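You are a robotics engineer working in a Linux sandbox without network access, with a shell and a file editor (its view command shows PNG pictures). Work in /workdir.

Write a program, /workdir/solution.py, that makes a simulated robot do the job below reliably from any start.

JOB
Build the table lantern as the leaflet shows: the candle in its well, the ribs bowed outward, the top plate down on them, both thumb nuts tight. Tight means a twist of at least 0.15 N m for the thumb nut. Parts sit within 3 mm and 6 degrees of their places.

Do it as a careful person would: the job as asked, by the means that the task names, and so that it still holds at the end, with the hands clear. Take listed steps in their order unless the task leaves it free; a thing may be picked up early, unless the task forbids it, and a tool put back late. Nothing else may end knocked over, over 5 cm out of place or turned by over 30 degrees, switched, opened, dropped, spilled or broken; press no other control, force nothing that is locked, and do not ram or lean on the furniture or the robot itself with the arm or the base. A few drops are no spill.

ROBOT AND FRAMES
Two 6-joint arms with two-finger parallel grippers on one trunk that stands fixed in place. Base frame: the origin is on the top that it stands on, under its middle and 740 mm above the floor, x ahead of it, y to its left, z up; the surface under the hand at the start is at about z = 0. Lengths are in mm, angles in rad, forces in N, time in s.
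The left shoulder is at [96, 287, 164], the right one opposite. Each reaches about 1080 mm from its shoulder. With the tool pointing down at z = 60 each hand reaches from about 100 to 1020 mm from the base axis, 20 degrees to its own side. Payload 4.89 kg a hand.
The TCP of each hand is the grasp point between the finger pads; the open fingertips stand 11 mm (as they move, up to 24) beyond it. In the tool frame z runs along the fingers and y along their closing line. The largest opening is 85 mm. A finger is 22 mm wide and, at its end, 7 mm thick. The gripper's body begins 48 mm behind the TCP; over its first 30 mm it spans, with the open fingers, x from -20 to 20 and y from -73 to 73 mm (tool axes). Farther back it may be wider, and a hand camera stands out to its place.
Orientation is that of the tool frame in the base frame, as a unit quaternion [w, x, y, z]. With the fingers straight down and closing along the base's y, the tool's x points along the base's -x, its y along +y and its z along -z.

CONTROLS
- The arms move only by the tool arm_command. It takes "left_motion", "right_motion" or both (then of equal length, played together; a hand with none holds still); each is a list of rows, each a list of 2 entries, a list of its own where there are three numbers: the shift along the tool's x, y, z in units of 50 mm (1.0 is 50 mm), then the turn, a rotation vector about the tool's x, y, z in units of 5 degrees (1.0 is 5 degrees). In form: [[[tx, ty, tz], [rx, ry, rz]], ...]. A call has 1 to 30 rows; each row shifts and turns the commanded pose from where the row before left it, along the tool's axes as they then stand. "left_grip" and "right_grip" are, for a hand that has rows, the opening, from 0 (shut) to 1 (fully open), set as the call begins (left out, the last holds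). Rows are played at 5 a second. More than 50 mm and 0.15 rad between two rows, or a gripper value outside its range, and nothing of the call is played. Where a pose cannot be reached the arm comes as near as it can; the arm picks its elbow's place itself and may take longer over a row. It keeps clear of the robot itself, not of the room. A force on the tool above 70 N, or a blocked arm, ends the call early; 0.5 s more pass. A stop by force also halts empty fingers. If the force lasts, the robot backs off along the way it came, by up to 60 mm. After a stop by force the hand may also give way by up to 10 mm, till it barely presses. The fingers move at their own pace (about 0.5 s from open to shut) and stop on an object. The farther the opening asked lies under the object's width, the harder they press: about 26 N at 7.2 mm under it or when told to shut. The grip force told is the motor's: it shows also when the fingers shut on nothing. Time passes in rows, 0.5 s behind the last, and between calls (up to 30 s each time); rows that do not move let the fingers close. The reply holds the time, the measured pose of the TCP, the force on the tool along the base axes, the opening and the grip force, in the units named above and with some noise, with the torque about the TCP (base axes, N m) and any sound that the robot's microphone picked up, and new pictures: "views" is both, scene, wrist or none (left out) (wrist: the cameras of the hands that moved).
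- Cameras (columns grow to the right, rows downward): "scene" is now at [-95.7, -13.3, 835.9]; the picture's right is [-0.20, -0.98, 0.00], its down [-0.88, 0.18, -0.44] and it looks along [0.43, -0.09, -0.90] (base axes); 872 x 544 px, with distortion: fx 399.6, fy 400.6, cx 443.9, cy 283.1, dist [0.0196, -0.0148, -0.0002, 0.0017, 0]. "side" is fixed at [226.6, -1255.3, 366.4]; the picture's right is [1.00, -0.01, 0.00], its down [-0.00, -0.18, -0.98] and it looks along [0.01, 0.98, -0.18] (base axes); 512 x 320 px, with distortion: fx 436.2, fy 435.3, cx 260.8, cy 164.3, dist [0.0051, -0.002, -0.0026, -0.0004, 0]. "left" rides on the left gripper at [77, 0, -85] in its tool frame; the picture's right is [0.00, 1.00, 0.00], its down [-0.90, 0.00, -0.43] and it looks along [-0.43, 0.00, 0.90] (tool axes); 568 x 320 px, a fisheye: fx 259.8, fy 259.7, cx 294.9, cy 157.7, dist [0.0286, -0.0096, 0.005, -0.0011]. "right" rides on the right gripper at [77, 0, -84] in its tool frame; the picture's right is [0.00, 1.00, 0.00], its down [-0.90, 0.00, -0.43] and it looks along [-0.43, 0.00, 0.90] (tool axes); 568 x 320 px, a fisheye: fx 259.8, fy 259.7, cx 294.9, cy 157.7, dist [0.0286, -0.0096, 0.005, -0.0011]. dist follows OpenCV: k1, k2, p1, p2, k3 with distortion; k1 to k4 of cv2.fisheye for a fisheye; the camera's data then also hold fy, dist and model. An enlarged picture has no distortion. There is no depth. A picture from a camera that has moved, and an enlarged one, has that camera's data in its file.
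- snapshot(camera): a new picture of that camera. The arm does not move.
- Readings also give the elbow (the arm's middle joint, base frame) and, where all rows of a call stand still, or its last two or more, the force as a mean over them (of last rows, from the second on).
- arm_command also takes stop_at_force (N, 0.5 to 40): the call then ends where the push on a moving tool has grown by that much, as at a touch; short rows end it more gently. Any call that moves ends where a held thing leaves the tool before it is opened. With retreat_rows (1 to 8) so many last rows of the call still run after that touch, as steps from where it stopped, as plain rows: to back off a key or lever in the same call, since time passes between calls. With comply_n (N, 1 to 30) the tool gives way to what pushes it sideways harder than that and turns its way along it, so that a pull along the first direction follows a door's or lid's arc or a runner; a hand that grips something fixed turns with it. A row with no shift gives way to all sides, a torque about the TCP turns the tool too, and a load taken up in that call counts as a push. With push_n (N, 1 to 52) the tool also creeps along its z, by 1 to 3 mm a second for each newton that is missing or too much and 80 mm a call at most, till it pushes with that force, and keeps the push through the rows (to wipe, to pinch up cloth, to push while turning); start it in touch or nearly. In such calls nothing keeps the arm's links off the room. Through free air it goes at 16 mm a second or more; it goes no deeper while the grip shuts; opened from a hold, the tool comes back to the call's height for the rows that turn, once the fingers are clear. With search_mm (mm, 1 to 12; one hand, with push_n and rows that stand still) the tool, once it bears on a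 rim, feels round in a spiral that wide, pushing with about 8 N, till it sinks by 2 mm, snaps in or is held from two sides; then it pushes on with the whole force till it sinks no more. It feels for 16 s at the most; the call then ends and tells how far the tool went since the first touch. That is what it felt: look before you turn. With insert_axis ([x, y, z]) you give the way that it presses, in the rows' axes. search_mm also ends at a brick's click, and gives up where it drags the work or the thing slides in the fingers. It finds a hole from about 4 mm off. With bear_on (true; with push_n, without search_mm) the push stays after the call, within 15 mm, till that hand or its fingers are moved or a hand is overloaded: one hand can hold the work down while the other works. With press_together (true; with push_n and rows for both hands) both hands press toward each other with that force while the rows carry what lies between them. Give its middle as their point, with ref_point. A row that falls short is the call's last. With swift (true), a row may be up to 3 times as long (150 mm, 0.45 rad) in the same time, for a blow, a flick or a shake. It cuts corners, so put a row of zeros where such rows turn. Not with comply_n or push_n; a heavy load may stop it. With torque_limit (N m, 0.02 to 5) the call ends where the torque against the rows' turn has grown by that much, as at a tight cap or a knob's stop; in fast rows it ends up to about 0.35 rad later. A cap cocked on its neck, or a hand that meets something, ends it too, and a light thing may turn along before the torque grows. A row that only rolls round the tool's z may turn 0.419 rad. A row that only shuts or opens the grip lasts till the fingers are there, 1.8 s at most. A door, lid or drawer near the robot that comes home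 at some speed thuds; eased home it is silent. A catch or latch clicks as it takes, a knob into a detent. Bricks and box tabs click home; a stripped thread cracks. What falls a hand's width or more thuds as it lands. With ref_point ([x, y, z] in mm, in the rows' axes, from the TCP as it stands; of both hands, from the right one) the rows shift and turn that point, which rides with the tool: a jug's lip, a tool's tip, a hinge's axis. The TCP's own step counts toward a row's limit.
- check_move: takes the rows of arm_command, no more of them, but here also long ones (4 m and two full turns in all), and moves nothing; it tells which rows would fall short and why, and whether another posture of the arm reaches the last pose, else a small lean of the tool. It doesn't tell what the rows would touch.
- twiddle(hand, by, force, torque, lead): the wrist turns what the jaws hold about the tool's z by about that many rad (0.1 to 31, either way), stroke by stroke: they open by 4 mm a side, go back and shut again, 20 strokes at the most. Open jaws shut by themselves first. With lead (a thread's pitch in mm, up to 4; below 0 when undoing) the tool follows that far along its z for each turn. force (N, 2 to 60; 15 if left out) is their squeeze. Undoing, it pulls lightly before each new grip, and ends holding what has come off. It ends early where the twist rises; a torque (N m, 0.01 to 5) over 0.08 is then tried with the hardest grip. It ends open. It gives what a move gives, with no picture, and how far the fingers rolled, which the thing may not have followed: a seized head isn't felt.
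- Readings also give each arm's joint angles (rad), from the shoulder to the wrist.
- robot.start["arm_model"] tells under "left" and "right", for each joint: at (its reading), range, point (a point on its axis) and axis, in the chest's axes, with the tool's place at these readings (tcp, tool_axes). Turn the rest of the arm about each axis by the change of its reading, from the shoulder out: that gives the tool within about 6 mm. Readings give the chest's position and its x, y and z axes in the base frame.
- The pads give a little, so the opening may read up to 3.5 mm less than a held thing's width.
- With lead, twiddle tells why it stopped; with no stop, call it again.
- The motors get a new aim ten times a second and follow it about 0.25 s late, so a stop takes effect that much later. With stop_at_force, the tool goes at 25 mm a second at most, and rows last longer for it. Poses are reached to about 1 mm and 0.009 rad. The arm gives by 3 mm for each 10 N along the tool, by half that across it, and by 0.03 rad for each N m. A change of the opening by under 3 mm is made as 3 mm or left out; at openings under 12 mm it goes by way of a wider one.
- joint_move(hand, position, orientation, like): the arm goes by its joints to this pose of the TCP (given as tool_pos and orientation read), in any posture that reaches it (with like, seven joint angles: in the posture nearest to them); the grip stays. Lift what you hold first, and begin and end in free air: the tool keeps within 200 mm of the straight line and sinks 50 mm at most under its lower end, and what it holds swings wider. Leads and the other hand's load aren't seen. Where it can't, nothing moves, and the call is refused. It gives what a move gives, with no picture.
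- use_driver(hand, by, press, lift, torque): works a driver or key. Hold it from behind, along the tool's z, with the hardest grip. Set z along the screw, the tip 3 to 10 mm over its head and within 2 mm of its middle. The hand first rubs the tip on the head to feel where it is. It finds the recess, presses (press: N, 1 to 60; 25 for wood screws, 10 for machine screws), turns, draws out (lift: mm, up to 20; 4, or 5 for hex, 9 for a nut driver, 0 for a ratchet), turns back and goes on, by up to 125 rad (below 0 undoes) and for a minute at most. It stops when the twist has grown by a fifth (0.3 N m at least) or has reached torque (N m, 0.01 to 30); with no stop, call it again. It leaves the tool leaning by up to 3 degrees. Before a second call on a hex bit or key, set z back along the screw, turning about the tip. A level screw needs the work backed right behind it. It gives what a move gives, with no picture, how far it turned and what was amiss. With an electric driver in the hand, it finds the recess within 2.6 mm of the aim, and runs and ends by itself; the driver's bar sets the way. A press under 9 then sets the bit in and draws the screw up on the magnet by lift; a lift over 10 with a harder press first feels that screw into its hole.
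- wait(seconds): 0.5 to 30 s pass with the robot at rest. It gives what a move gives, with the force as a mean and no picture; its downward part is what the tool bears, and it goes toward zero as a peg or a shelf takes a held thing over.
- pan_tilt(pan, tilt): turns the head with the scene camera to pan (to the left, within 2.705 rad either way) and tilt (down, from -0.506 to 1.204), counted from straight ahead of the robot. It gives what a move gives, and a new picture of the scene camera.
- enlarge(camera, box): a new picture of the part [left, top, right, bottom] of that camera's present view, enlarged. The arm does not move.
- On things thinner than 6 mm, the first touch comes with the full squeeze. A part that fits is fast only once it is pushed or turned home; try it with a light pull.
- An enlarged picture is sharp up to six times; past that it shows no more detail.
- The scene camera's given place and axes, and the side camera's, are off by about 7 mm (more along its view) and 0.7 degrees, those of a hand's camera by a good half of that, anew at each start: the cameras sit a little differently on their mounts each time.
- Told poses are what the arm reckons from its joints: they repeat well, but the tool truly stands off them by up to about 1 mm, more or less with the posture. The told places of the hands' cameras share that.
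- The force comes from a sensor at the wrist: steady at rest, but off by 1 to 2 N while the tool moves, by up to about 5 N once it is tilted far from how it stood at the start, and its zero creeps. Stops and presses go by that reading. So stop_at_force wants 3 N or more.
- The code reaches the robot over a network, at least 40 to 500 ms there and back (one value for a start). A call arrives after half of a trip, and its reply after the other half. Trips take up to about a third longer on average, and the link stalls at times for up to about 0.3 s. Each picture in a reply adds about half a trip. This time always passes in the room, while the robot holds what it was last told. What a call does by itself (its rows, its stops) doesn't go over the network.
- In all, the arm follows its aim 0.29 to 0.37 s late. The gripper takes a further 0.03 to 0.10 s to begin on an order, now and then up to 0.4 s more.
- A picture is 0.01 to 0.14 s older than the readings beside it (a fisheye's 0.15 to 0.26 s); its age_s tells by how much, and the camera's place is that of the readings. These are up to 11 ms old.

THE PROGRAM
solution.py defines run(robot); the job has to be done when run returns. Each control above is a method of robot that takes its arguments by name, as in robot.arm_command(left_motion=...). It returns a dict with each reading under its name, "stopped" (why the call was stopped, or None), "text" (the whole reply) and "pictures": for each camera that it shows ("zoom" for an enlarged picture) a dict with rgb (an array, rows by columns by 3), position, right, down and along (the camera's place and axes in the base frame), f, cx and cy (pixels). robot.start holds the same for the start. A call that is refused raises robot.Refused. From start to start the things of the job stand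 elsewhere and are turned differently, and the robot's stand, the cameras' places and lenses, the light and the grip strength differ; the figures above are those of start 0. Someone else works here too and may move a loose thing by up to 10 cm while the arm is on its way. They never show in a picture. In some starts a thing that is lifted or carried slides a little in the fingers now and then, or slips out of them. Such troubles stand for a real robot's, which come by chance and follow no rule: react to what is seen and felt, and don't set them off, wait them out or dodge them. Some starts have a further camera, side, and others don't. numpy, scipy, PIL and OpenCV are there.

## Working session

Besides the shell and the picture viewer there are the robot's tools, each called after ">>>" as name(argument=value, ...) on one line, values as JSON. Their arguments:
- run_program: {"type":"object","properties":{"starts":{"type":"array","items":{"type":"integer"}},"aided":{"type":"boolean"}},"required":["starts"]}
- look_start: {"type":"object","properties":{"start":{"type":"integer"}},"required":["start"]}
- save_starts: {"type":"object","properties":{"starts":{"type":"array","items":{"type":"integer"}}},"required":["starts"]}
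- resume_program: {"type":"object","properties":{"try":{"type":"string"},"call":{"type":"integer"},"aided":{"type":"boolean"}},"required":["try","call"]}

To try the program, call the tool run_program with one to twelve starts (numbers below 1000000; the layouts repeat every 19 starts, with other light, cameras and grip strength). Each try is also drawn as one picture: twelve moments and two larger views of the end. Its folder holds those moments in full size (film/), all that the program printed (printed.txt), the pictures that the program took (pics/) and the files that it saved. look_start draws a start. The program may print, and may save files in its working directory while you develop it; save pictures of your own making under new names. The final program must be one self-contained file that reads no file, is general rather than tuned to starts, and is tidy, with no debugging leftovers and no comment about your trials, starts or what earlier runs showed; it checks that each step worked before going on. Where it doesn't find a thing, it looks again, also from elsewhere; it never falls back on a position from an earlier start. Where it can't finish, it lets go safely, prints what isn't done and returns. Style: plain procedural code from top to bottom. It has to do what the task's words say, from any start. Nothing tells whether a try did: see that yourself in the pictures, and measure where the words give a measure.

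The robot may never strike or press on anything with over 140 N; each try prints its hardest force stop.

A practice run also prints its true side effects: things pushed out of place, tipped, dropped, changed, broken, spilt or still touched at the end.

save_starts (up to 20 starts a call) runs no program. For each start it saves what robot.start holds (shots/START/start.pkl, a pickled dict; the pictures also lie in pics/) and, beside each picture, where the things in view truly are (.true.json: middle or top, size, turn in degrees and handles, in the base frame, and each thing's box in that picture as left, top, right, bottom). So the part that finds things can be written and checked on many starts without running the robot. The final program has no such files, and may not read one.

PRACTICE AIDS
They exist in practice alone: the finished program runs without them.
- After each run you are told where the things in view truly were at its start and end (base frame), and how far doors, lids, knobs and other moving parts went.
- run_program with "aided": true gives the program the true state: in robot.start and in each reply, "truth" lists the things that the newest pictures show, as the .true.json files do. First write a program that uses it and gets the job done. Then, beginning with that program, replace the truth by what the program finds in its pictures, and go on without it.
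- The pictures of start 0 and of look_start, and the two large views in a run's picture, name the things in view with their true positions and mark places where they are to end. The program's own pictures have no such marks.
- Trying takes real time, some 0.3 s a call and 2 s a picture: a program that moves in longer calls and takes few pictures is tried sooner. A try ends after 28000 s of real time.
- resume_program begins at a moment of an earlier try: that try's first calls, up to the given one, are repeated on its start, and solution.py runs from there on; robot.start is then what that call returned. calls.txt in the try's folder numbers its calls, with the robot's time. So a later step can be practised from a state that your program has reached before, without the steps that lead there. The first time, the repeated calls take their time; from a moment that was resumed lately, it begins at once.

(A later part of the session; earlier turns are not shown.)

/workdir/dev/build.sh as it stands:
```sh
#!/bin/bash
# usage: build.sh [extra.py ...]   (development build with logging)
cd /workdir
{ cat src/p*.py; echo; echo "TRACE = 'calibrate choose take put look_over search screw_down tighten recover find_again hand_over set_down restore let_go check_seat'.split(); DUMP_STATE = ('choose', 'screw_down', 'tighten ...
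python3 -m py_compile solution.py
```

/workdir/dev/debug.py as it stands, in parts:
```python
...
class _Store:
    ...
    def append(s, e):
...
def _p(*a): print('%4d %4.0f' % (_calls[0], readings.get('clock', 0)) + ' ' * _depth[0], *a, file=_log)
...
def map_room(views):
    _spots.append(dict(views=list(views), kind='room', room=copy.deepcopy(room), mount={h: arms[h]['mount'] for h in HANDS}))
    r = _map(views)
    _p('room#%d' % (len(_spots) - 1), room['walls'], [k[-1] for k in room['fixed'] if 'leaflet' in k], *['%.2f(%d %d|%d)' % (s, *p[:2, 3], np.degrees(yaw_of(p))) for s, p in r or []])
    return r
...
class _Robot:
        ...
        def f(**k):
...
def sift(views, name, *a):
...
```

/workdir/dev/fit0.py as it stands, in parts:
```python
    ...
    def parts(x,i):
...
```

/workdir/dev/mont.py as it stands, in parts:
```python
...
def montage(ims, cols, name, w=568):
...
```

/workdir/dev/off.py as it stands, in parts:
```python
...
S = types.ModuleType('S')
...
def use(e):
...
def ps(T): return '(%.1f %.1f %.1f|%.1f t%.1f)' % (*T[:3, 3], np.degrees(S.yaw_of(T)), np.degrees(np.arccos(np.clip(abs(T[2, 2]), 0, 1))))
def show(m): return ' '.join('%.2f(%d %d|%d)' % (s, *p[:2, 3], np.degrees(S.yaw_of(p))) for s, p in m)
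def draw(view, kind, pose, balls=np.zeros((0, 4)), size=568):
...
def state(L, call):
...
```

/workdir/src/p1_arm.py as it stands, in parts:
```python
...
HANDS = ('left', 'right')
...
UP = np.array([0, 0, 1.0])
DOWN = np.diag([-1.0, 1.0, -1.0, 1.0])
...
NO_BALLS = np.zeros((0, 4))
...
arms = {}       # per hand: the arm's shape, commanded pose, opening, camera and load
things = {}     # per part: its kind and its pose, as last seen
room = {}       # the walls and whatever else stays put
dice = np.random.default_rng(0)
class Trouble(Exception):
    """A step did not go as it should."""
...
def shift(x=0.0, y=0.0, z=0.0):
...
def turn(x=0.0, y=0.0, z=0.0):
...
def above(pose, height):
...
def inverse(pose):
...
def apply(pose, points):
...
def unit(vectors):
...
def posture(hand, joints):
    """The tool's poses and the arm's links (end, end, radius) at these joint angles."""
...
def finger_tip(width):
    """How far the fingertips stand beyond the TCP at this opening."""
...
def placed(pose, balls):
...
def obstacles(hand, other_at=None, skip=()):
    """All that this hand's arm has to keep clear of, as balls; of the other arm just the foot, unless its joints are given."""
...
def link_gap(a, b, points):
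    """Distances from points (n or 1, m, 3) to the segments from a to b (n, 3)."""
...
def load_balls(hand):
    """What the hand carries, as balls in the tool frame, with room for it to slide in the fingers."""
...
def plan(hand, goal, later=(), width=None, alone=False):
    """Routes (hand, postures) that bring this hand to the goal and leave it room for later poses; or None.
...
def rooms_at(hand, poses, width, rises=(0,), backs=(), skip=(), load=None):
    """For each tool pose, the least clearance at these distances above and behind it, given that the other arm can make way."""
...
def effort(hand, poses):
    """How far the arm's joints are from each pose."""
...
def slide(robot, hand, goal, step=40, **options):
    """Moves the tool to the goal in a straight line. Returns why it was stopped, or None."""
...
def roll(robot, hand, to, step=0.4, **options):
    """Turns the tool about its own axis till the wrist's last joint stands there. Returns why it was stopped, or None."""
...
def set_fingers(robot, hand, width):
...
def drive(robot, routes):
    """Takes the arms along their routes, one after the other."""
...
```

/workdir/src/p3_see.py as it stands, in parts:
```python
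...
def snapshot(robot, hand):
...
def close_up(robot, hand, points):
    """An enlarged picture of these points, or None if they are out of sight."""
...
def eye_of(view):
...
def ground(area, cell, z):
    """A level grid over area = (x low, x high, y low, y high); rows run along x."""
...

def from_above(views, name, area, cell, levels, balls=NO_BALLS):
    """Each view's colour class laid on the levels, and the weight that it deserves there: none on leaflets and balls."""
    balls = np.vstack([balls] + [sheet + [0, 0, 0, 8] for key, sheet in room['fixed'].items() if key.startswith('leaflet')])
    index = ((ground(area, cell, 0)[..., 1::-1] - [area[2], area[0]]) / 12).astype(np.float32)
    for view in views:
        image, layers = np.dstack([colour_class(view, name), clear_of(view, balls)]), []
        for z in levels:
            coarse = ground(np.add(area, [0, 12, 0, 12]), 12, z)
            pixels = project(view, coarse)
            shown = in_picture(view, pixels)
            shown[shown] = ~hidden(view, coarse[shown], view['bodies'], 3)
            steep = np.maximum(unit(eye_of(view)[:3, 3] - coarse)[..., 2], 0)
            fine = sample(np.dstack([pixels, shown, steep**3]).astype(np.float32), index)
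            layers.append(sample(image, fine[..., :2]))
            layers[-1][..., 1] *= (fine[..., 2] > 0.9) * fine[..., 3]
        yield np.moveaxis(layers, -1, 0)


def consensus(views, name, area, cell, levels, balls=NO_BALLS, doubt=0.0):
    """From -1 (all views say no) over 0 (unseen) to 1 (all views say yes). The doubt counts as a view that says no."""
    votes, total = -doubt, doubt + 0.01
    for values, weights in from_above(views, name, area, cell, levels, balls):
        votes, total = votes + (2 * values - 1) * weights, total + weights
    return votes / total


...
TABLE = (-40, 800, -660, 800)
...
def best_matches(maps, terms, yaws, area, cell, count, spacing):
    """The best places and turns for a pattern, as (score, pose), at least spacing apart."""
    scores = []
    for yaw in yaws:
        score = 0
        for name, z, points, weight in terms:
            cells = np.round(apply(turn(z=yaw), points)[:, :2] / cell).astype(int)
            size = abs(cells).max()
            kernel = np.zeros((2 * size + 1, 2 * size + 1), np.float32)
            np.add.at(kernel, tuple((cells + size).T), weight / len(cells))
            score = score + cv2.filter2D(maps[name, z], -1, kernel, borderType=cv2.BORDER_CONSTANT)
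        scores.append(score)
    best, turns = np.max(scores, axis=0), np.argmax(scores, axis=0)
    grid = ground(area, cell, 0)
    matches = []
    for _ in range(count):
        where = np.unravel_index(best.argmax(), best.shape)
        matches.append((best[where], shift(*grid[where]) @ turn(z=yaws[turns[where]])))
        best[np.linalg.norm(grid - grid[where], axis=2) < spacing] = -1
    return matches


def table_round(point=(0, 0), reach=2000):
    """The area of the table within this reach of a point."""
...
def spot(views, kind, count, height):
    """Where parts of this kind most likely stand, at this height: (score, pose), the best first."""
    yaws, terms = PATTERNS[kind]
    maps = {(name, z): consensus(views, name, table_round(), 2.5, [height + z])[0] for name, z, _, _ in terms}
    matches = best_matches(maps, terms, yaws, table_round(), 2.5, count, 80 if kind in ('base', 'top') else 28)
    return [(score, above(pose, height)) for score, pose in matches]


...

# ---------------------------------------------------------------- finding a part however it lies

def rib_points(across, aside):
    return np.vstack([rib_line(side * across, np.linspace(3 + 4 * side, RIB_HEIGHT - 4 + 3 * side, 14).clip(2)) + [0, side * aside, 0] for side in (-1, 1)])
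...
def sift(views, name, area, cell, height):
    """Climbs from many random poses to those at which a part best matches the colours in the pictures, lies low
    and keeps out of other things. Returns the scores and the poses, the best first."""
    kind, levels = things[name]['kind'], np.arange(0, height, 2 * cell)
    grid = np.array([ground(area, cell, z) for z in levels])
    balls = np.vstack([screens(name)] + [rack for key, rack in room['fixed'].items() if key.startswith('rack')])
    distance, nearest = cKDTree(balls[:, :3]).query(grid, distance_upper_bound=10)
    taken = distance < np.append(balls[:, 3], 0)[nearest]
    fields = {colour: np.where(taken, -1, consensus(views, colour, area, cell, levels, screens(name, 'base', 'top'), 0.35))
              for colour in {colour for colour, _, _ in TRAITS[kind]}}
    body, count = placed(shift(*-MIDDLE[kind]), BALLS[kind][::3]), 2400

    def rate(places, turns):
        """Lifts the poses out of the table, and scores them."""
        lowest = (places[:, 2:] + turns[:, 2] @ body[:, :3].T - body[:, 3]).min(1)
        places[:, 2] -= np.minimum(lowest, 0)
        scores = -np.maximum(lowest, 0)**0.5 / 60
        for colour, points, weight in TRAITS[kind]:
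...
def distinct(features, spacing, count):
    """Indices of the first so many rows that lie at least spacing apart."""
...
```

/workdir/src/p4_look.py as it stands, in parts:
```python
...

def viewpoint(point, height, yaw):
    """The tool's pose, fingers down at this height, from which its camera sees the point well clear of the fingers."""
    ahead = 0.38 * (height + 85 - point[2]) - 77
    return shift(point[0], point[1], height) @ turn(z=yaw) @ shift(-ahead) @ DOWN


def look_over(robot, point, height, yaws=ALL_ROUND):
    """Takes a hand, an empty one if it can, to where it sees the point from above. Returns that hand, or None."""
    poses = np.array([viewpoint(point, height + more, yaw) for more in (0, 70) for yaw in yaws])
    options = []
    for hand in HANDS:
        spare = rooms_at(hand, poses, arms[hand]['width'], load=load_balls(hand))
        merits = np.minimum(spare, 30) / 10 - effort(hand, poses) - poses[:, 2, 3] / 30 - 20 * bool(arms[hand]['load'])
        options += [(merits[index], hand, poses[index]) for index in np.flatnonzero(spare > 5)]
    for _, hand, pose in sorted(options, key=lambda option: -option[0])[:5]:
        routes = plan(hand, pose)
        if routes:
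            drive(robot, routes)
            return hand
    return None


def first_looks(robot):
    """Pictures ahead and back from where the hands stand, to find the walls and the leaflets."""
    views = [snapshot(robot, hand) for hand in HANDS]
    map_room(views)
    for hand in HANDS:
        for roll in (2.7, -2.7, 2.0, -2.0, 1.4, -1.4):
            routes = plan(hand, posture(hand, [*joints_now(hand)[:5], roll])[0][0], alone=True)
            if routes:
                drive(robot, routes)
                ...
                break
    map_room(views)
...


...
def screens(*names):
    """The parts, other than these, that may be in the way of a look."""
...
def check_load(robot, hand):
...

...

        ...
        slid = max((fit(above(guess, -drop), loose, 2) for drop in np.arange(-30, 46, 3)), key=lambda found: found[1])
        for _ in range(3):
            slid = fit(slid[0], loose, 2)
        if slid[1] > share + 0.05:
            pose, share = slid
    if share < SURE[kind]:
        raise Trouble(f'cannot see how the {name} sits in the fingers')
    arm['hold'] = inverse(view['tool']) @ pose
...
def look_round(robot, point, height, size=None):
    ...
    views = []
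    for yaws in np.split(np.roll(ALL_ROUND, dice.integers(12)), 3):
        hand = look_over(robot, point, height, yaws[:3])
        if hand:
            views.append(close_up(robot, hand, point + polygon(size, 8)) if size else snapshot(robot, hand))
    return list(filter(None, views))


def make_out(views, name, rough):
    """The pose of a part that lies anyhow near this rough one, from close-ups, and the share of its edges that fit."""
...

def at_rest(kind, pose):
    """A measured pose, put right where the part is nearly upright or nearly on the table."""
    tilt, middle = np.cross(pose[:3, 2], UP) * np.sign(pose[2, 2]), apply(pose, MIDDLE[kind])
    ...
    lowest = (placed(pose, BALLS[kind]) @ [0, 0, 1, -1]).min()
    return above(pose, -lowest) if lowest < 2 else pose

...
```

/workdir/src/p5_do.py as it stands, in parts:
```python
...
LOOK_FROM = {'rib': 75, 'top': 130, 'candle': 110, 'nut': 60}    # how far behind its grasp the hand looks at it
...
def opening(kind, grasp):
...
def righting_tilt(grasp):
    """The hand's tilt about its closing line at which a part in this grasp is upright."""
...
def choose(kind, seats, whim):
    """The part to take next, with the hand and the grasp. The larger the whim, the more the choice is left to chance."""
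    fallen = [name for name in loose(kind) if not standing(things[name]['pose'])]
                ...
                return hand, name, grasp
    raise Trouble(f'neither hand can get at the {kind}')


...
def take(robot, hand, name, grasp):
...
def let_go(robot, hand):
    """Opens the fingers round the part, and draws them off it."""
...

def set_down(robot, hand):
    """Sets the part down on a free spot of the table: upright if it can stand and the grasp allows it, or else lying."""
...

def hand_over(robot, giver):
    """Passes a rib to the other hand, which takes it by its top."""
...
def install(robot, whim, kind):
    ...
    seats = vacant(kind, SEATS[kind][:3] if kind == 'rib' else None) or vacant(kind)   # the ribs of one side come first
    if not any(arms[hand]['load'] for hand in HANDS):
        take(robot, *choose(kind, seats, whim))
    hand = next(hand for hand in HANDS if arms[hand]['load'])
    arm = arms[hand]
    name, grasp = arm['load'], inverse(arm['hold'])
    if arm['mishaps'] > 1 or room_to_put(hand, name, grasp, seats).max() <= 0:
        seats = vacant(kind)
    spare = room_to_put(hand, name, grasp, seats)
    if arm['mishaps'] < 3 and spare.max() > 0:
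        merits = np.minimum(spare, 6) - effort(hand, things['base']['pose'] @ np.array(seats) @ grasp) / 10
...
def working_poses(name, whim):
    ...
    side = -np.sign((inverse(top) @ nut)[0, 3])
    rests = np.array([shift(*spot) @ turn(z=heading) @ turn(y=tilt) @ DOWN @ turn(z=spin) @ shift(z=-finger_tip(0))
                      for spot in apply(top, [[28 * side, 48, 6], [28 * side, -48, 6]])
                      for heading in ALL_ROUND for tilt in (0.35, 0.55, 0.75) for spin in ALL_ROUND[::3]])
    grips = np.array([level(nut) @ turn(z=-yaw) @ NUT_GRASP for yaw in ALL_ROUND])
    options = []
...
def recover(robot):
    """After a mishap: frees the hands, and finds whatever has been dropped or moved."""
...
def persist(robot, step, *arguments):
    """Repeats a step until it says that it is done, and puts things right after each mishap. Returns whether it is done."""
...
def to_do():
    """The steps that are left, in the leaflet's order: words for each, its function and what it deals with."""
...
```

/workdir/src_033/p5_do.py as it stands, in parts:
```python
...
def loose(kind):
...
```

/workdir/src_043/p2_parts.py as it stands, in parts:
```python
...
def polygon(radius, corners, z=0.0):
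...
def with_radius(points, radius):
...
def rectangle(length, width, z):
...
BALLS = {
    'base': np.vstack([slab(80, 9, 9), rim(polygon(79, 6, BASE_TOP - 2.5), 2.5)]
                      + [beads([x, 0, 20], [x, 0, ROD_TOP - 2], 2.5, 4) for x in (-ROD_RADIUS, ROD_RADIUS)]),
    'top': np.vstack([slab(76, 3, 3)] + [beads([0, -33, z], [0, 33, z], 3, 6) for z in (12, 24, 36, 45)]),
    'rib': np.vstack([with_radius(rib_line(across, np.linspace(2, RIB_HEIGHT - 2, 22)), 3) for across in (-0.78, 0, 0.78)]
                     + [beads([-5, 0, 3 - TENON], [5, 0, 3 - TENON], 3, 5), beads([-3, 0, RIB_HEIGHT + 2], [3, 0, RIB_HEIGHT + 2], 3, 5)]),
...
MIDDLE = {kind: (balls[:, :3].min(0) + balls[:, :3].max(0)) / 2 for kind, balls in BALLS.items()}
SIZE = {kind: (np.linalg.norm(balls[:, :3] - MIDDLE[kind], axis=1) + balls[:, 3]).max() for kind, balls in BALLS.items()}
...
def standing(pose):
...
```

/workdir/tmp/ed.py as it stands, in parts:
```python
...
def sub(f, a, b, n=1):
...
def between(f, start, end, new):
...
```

```bash
cd /workdir && cp -r src src_045 && cat > tmp/e1.py <<'E'
exec(open('tmp/ed.py').read())
# leaflet mask
sub('p3_see.py', '''def from_above(views, name, area, cell, levels, balls=NO_BALLS):
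    """Each view's colour class laid on the levels, and the weight that it deserves there: none on leaflets and balls."""
    balls = np.vstack([balls] + [sheet + [0, 0, 0, 8] for key, sheet in room['fixed'].items() if key.startswith('leaflet')])
''', '''def leaflets(lowest):
    """The leaflets from this height up, as ample balls: their drawings must not be taken for parts."""
    balls = np.vstack([NO_BALLS] + [sheet for key, sheet in room['fixed'].items() if key.startswith('leaflet')])
    return balls[balls[:, 2] > lowest] + [0, 0, 0, 8]


def from_above(views, name, area, cell, levels, balls=NO_BALLS):
    """Each view's colour class laid on the levels, and the weight that it deserves there: none where the balls show."""
''')
sub('p3_see.py', "def consensus(views, name, area, cell, levels, balls=NO_BALLS, doubt=0.0):", "def consensus(views, name, area, cell, levels, balls, doubt=0.0):")
sub('p3_see.py', "2.5, [height + z])[0]", "2.5, [height + z], leaflets(0))[0]")
sub('p3_see.py', '''    fields = {colour: np.where(taken, -1, consensus(views, colour, area, cell, levels, screens(name, 'base', 'top'), 0.35))
''', '''    ignored = np.vstack([screens(name, 'base', 'top'), leaflets(30)])
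    fields = {colour: np.where(taken, -1, consensus(views, colour, area, cell, levels, ignored, 0.35))
''')
sub('p3_see.py', "    return matches\n\n\n# ---------------------------------------------------------------- finding a part however", "\n\n# ---------------------------------------------------------------- finding a part however")
# viewpoints
between('p4_look.py', 'def viewpoint(', 'def first_looks(', '''def viewpoint(point, height, yaw, aside):
    """The tool's pose, fingers down at this height, from which its camera sees the point well clear of the fingers."""
    depth = height + 85 - point[2]
    return shift(point[0], point[1], height) @ turn(z=yaw) @ shift(77 - 0.38 * depth, aside * depth) @ DOWN


def look_over(robot, point, height, earlier=()):
    """Takes a hand, an empty one if it can, to where it sees the point from above,
    and from another side than the earlier views did. Returns that hand, or None."""
    poses = np.array([viewpoint(point, height + more, yaw, aside) for more in (0, 70) for yaw in ALL_ROUND for aside in (0, 0.5, -0.5)])
    seen = unit(np.array([point - UP] + [eye_of(view)[:3, 3] for view in earlier]) - point)
    options = []
    for hand in HANDS:
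        eyes, balls = (poses @ arms[hand]['mount'])[:, :3, 3], obstacles(hand)
        ways = unit(eyes - point)
        fresh = cdist(ways, seen).min(1).clip(0, 0.55)
        blocked = (link_gap(eyes, point + 40 * ways, balls[None, :, :3]) < balls[:, 3]).any(1)
        spare = rooms_at(hand, poses, arms[hand]['width'], load=load_balls(hand))
        merits = (np.minimum(spare, 30) / 10 + 30 * fresh + 40 * ways[:, 2] - 8 * blocked + dice.random(len(poses))
                  - effort(hand, poses) - poses[:, 2, 3] / 30 - 20 * bool(arms[hand]['load']))
        options += [(merits[index], hand, poses[index]) for index in np.flatnonzero((spare > 5) & (fresh > 0.15))]
    for _, hand, pose in sorted(options, key=lambda option: -option[0])[:8]:
        routes = plan(hand, pose)
        if routes:
            drive(robot, routes)
            return hand
    return None


''')
sub('p4_look.py', '''    for yaws in np.split(np.roll(ALL_ROUND, dice.integers(12)), 3):
        hand = look_over(robot, point, height, yaws[:3])
        if hand:
            views.append(close_up(robot, hand, point + polygon(size, 8)) if size else snapshot(robot, hand))
    return list(filter(None, views))
''', '''    for _ in range(3):
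        hand = look_over(robot, point, height, views)
        if hand:
            views += filter(None, [close_up(robot, hand, point + polygon(size, 8)) if size else snapshot(robot, hand)])
    return views
''')
# set_down, drag
between('p5_do.py', 'def set_down(', 'def hand_over(', '''def open_space(hand, points, skip=()):
    """How far each point is from anything else, from the walls and from the table's edges."""
    balls = obstacles(hand, None, skip)
    return np.c_[cdist(points, balls[:, :3]) - balls[:, 3], room['walls'] - points[:, :2], points[:, :2] - TABLE[::2]].min(1)


def set_down(robot, hand):
    """Sets the part down on a free spot of the table: upright if it can stand and the grasp allows it, or else lying.
    There has to be room for the hand to take it again from the side that serves best."""
    arm = arms[hand]
    name = arm['load']
    kind, grasp = things[name]['kind'], inverse(arm['hold'])
    load, upright, width = placed(arm['hold'], BALLS[kind]), righting_tilt(grasp), opening(kind, grasp)
    middle = things['base']['pose'][:3, 3]
    spots = ground((120, 520, middle[1] - 330, middle[1] + 330), 25, 0).reshape(-1, 3)
    merits = np.minimum(open_space(hand, spots), SIZE[kind] + 100) - 0.1 * np.linalg.norm(spots - [330, middle[1], 0], axis=1)
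    for tilt in [tilt for tilt in (upright, upright - np.sign(upright) * np.pi / 2, 0)[kind == 'rib':] if abs(tilt) < 1.25]:
        tool, again = turn(y=tilt) @ DOWN, turn(y=-tilt - np.clip(upright - tilt, -0.8, 0.8) * (kind != 'rib'))
        outer = placed(tool, np.vstack([load, with_radius(rectangle(22, arm['width'], finger_tip(0)), 0)]))
        tool = shift(*-outer[:, :2].mean(0), -(outer[:, 2] - outer[:, 3]).min()) @ tool
        for index in np.argsort(3 * dice.normal(size=len(spots)) - merits)[:80]:
            goals = np.array([shift(*spots[index]) @ turn(z=yaw) @ tool for yaw in ALL_ROUND])
            spare = rooms_at(hand, goals, width, (6, 60), (40, LOOK_FROM[kind]), [name], load)
            later = rooms_at(hand, above(goals @ again, 15), width, (0, 60), [LOOK_FROM[kind]], [name])
            goal = goals[(np.minimum(spare, 20) + later.clip(0, 10) - effort(hand, goals)).argmax()]
            routes = spare.max() > 8 and plan(hand, above(goal, 60), [above(goal, 6)])
            if routes:
                drive(robot, routes)
                slide(robot, hand, above(goal, -40), 3, stop_at_force=5)
                things[name]['pose'] = at_rest(kind, things[name]['pose'], 10)
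                return let_go(robot, hand)
    raise Trouble(f'nowhere to set the {name} down')


def touches(spots):
    """Poses in which the shut fingers, aslant, have their tips at these spots."""
    return np.array([shift(*spot) @ turn(z=heading) @ turn(y=tilt) @ DOWN @ turn(z=spin) @ shift(z=-finger_tip(0))
                     for spot in spots for heading in ALL_ROUND for tilt in (0.35, 0.55, 0.75) for spin in ALL_ROUND[::3]])


def draw_out(robot, whim, name):
    """Draws a part that no hand can get at into the open, under the shut fingertips."""
    thing = things[name]
    own, middle = placed(thing['pose'], BALLS[thing['kind']]), apply(thing['pose'], MIDDLE[thing['kind']])
    middle[2] = (own[:, 2] + own[:, 3])[np.hypot(*(own[:, :2] - middle[:2]).T) < 15].max()
    options = []
    for hand in HANDS:
        poses = touches([middle])
        poses = poses[rooms_at(hand, poses, 0, (2, 40), skip=[name]) > -3]
        for way in polygon(70, 12):
            gaps = [(open_space(hand, own[:, :3] + share * way, [name]) - own[:, 3]).min() for share in np.linspace(0, 1, 8)]
            if min(gaps) > min(gaps[0], 0) - 2:
                spare = np.min([rooms_at(hand, shift(*share * way) @ poses, 0, [2], skip=[name]) for share in (0, 0.3, 0.6, 1)], axis=0)
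                options += [(min(gaps[-1], 60) / 3 + min(gap, 10) + whim * dice.normal(), hand, pose, way) for pose, gap in zip(poses, spare) if gap > -3]
    for _, hand, pose, way in sorted(options, key=lambda option: -option[0])[:8]:
        set_fingers(robot, hand, 0)
        routes = plan(hand, above(pose, 40), [pose])
        if routes:
            drive(robot, routes)
            slide(robot, hand, above(pose, -8), 2, stop_at_force=4)
            slide(robot, hand, above(arms[hand]['aim'], -1.5))
            slide(robot, hand, shift(*way) @ arms[hand]['aim'], 4, stop_at_force=12)
            thing.update(pose=shift(*way) @ thing['pose'], lost=True)
            return recover(robot)
    raise Trouble(f'neither hand can get at the {name}')


''')
sub('p5_do.py', '''    rests = np.array([shift(*spot) @ turn(z=heading) @ turn(y=tilt) @ DOWN @ turn(z=spin) @ shift(z=-finger_tip(0))
                      for spot in apply(top, [[28 * side, 48, 6], [28 * side, -48, 6]])
                      for heading in ALL_ROUND for tilt in (0.35, 0.55, 0.75) for spin in ALL_ROUND[::3]])
''', '''    rests = touches(apply(top, [[28 * side, 48, 6], [28 * side, -48, 6]]))
''')
sub('p5_do.py', '''    """The part to take next, with the hand and the grasp. The larger the whim, the more the choice is left to chance."""''',
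 '''    """The hand, the part and the grasp to take next, or None. The larger the whim, the more the choice is left to chance."""''')
sub('p5_do.py', "    raise Trouble(f'neither hand can get at the {kind}')\n", "    return None\n")
sub('p5_do.py', '''    if not any(arms[hand]['load'] for hand in HANDS):
        take(robot, *choose(kind, seats, whim))
''', '''    if not any(arms[hand]['load'] for hand in HANDS):
        choice = choose(kind, seats, whim)
        low = [name for name in loose(kind) if kind == 'nut' or not standing(things[name]['pose'])]
        if not choice and not low:
            raise Trouble(f'neither hand can get at the {kind}')
        if not choice:
            return draw_out(robot, whim, dice.choice(low))
        take(robot, *choice)
''')
sub('p4_look.py', '''def at_rest(kind, pose):
    """A measured pose, put right where the part is nearly upright or nearly on the table."""''', '''def at_rest(kind, pose, drop=2):
    """A pose, put right where the part is nearly upright, or less than this drop above the table."""''')
sub('p4_look.py', "if lowest < 2 else pose", "if lowest < drop else pose")
E
python3 tmp/e1.py && sed -i 's/set_down restore/set_down draw_out restore/' dev/build.sh && sed -i "s/for s, p in r or \[\]\]/for s, p in r or []]/" dev/debug.py && cat > dev/t24.py <<'E'
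import sys; sys.path.insert(0,'/workdir/dev')
from off import *
from multiprocessing import Pool
def job(run):
    L=load(run); out=[]; n=0
    for i,e in enumerate(L['spots']):
        if 'name' in e and len(e['views'])==3 and e['views'][0]['rgb'].shape[0]==320 and n<3:
            n+=1
            use(e); S.things.clear(); S.things.update(e['things']); kind=S.things[e['name']]['kind']
            r=S.sift(e['views'],e['name'],*e['a']); c=(r[1]@S.shift(*S.MIDDLE[kind]))[:,:3,3]
            old=S.apply(e['best'],S.MIDDLE[kind])
            out.append('%s #%d %s old %s '%(run,i,e['name'],old.round())+' '.join('%.2f(%d %d %d)'%(r[0][k],*c[k]) for k in S.distinct(c,S.SIZE[kind]+15,3)))
    return '\n'.join(out)
with Pool(6) as p: print('\n'.join(p.map(job,['045_start%d'%k for k in (152,153,154,155,156,157,158,159,160,161,167,168)]+['044_start131','044_start144','044_start145'])))
E
nproc; free -g | head -2; time python3 dev/t24.py
```

```text
2
               total        used        free      shared  buff/cache   available
Mem:               3           0           3           0           0           3
045_start152 #8 candle old [277.  22.  35.] 0.23(276 21 35) 0.19(254 81 38)
045_start152 #13 candle old [246.  61.  32.] 0.15(245 60 32)
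045_start152 #17 candle old [246.  82.  35.] 0.20(246 83 35) 0.16(190 61 37)
045_start153 #8 candle old [223. -13.  19.] 0.55(223 -13 18)
045_start153 #10 rib 3 old [409. -36.  29.] 0.30(409 -36 27) 0.06(289 -279 60)
045_start153 #12 nut 2 old [250. 179.  13.] 0.55(250 178 13)
045_start154 #8 candle old [458. 196.  19.] 0.73(458 196 18)
045_start155 #8 candle old [410. 373.  18.] 0.75(409 373 18)
045_start155 #10 nut 1 old [190.  98.  11.] 0.63(190 97 11)
045_start155 #12 nut 1 old [186.  24.  12.] 0.61(186 24 12)
045_start156 #8 candle old [179. 335.  19.] 0.79(179 334 18)
045_start157 #8 candle old [490. 343.  19.] 0.78(490 343 19)

045_start159 #9 candle old [379. -32.  20.] 0.67(379 -32 19)
045_start159 #11 nut 1 old [490. 144.  13.] 0.59(491 145 11)
045_start159 #16 nut 1 old [491. 148.  12.] 0.50(491 145 11)
045_start160 #8 candle old [346.  83.  19.] 0.79(345 82 18)
045_start160 #10 nut 1 old [411.  92.  10.] 0.70(410 92 10)
045_start160 #12 nut 2 old [351. 176.  25.] 0.72(350 175 24)
045_start161 #8 candle old [165.  61.  37.] 0.33(165 61 37)
045_start161 #13 candle old [216.  71.  35.] 0.52(215 71 35) 0.49(269 52 34)
045_start161 #20 candle old [217.  88.  36.] 0.43(216 87 35) 0.40(165 47 36)
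045_start167 #8 candle old [290. 206.  36.] 0.66(289 205 35)
045_start167 #10 nut 1 old [241. 143.   7.] 0.70(240 142 7)
045_start167 #12 nut 1 old [173. 221.  12.] 0.67(172 220 11)
045_start168 #8 candle old [232. 205.  36.] 0.78(232 205 35)
045_start168 #10 candle old [320. 141.  54.] 0.62(319 140 54)
045_start168 #12 nut 1 old [265. 159.  11.] 0.52(264 158 11)
044_start131 #53 rib 5 old [251. -33.   4.] 0.79(252 -32 3)
044_start131 #55 rib 5 old [250. -33.   5.] 0.81(249 -32 3)
044_start131 #57 rib 3 old [175.  85.  35.] 0.42(175 84 34)
044_start144 #8 rib 1 old [344. 284.   4.] 0.73(344 283 5)
044_start144 #10 rib 1 old [ 189. -285.   20.] 0.38(189 -284 20)
044_start144 #12 top old [ 510. -436.   25.] 1.05(509 -435 24)
044_start145 #25 rib 1 old [372. -67.   5.] 0.77(372 -66 4)
real	2m35.365s
user	4m56.648s
sys	0m3.986s
```

```bash
cd /workdir && cat > dev/t25.py <<'E'
import sys; sys.path.insert(0,'/workdir/dev')
from off import *
L=load('045_start159')
for i in (108,110):
    f=L['fits'][i]; use(f); S.things.clear(); S.things.update(f['things'])
    p,s=S.make_out(f['views'],f['name'],f['rough']); print(ps(p),p[:3,2],s)
montage([draw(v,'nut',p) for v in f['views']],3,'/workdir/tmp/a.png',400)
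del L
class Done(Exception): pass
def drive(robot,routes):
    for h,r in routes:
        if len(r): S.arms[h]['aim']=S.posture(h,r[-1])[0][0]; print('  drive',h,ps(S.arms[h]['aim']))
S.drive=drive; S.set_fingers=lambda r,h,w: S.arms[h].update(width=w); S.slide=lambda r,h,g,*a,**k: print('  slide',ps(g)); S.recover=lambda r: None; S.let_go=lambda *a: None
for run,kind in (('045_start168','nut'),('045_start156','candle')):
    L=load(run); c=list(L['states'])[-2]; state(L,c); t=time.time()
    try: S.draw_out(None,0,S.loose(kind)[0])
    except S.Trouble as e: print(e)
    print(time.time()-t)
for run,p in (('045_start152',(134,496,19)),('045_start161',(298,562,19)),('045_start158',(281,496,19))):
    L=load(run); c=list(L['states'])[2]; state(L,c); t=time.time(); views=[]; print(run,S.room['walls'])
    for k in range(3):
        h=S.look_over(None,np.array(p,float),230,views)
        if h: views.append(dict(tool=S.arms[h]['aim'],hand=h)); print('   ',S.unit(S.eye_of(views[-1])[:3,3]-p))
    print(time.time()-t)
E
python3 dev/t25.py
```

```text
(489.4 152.6 4.7|81.7 t41.2) [ 0.22 -0.62  0.75] 0.9513888888888888
(489.3 152.3 4.6|-97.6 t41.1) [ 0.22 -0.62  0.75] 0.7638888888888888
  drive right (251.3 167.3 72.7|-120.0 t43.0)
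  slide (251.3 167.3 24.7|-120.0 t43.0)
  slide (251.3 167.3 71.2|-120.0 t43.0)
  slide (181.3 167.3 72.7|-120.0 t43.0)
5.070563554763794
  drive right (6.0 -188.9 651.6|162.8 t0.0)
  drive left (179.3 319.4 96.4|0.0 t43.0)
  slide (179.3 319.4 48.4|-0.0 t43.0)
  slide (179.3 319.4 94.9|0.0 t43.0)
  slide (118.7 284.4 96.4|0.0 t43.0)
1.728710412979126
045_start152 [684.2 630. ]
  drive left (187.8 527.0 300.0|30.0 t0.0)
    [0.3  0.17 0.94]
  drive left (261.4 350.7 300.0|-120.0 t0.0)
    [ 0.21 -0.49  0.85]
  drive left (279.9 539.3 230.0|-60.0 t0.0)
    [ 0.53 -0.06  0.85]
0.7910006046295166
045_start161 [638. 578.]
  drive left (341.3 416.1 230.0|-150.0 t0.0)
    [-0.08 -0.52  0.85]
  drive left (333.5 414.0 230.0|-0.0 t0.0)
    [ 0.33 -0.41  0.85]
  drive left (260.3 372.5 300.0|-30.0 t0.0)
    [ 0.08 -0.52  0.85]
0.38189196586608887
045_start158 [638. 734.]
  drive left (391.4 391.3 230.0|-120.0 t0.0)
    [ 0.21 -0.5   0.84]
  drive left (426.9 452.7 230.0|60.0 t0.0)
    [0.54 0.07 0.84]
  drive left (385.7 385.6 230.0|30.0 t0.0)
    [ 0.5  -0.21  0.84]
0.6091537475585938
```

View /workdir/tmp/a.png

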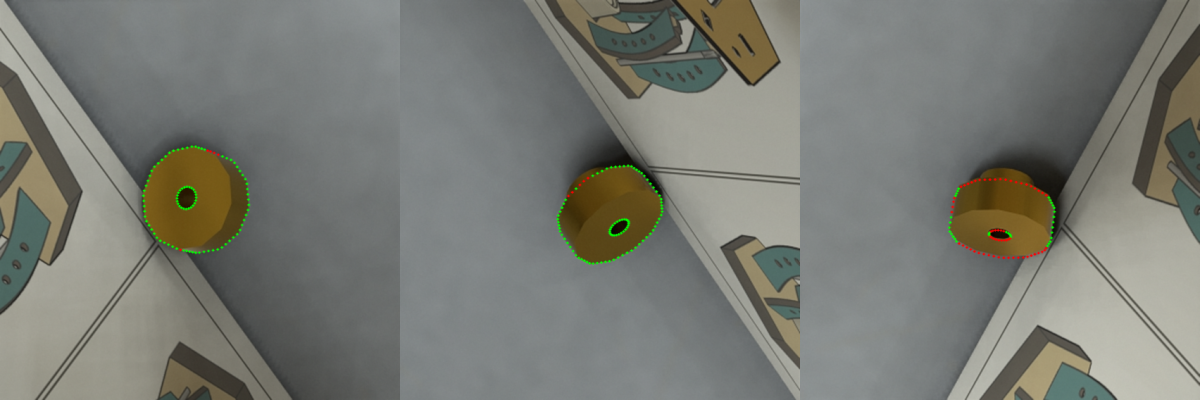

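```bash
cd /workdir && grep -h twiddle runs/044_start14[345]/log.txt | cut -c1-330 | head -6; cat > dev/x11.py <<'E'

# development only: tightens nut 1 once more at the end, to see whether it had come loose
_run1 = run
def run(robot):
    _run1(robot)
    if not to_do():
        _p('RECHECK'); del things['nut 1']['tight']
        persist(robot, make_headway, 1); persist(robot, clear_away)
E
dev/build.sh dev/x10.py dev/x11.py
```

```text
 453  738  twiddle {'hand': 'right', 'by': 1.5, 'lead': 0.8, 'torque': 0.24, 'force': 60} [281.3, 94.8, 174.2] roll -0.862 F [-2.8, -0.5, 15.3] [-0.2, 0.3, 0.5] T -0.04 0.0 fingers rolled: 0.244|strokes: 2|stopped: the twist at the wrist rose to the torque asked for
 471  785  twiddle {'hand': 'left', 'by': 1.5, 'lead': 0.8, 'torque': 0.24, 'force': 60} [349.7, 180.6, 173.2] roll 0.113 F [-0.1, -0.3, 0.8] [-1.3, -1.0, 10.9] T 0.01 0.1 fingers rolled: 0.506|strokes: 2|stopped: the twist at the wrist rose to the torque asked for
 561 1097  twiddle {'hand': 'left', 'by': 1.5, 'lead': 0.8, 'torque': 0.24, 'force': 60} [321.6, -33.0, 173.7] roll -0.265 F [-0.2, 0.0, 0.0] [2.1, 1.7, 9.7] T -0.01 0.1 fingers rolled: 0.0|strokes: 2|stopped: the twist at the wrist rose to the torque asked for
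 578 1141  twiddle {'hand': 'right', 'by': 1.5, 'lead': 0.8, 'torque': 0.24, 'force': 60} [214.5, -35.5, 173.9] roll 0.246 F [-2.9, 1.7, 13.2] [0.1, 0.2, 0.9] T 0.03 0.1 fingers rolled: 0.244|strokes: 2|stopped: the twist at the wrist rose to the torque asked for
 576 1311  twiddle {'hand': 'right', 'by': 1.5, 'lead': 0.8, 'torque': 0.24, 'force': 60} [344.8, -10.5, 172.7] roll 0.031 F [-1.7, 1.1, 13.2] [0.1, -0.5, 0.4] T 0.01 0.2 fingers rolled: 0.017|strokes: 2|stopped: the twist at the wrist rose to the torque asked for
 593 1363  twiddle {'hand': 'left', 'by': 1.5, 'lead': 0.8, 'torque': 0.24, 'force': 60} [374.4, 95.2, 172.8] roll -1.018 F [0.4, 0.2, 0.6] [-0.8, -2.0, 10.6] T 0.0 0.1 fingers rolled: 0.262|strokes: 2|stopped: the twist at the wrist rose to the torque asked for
```

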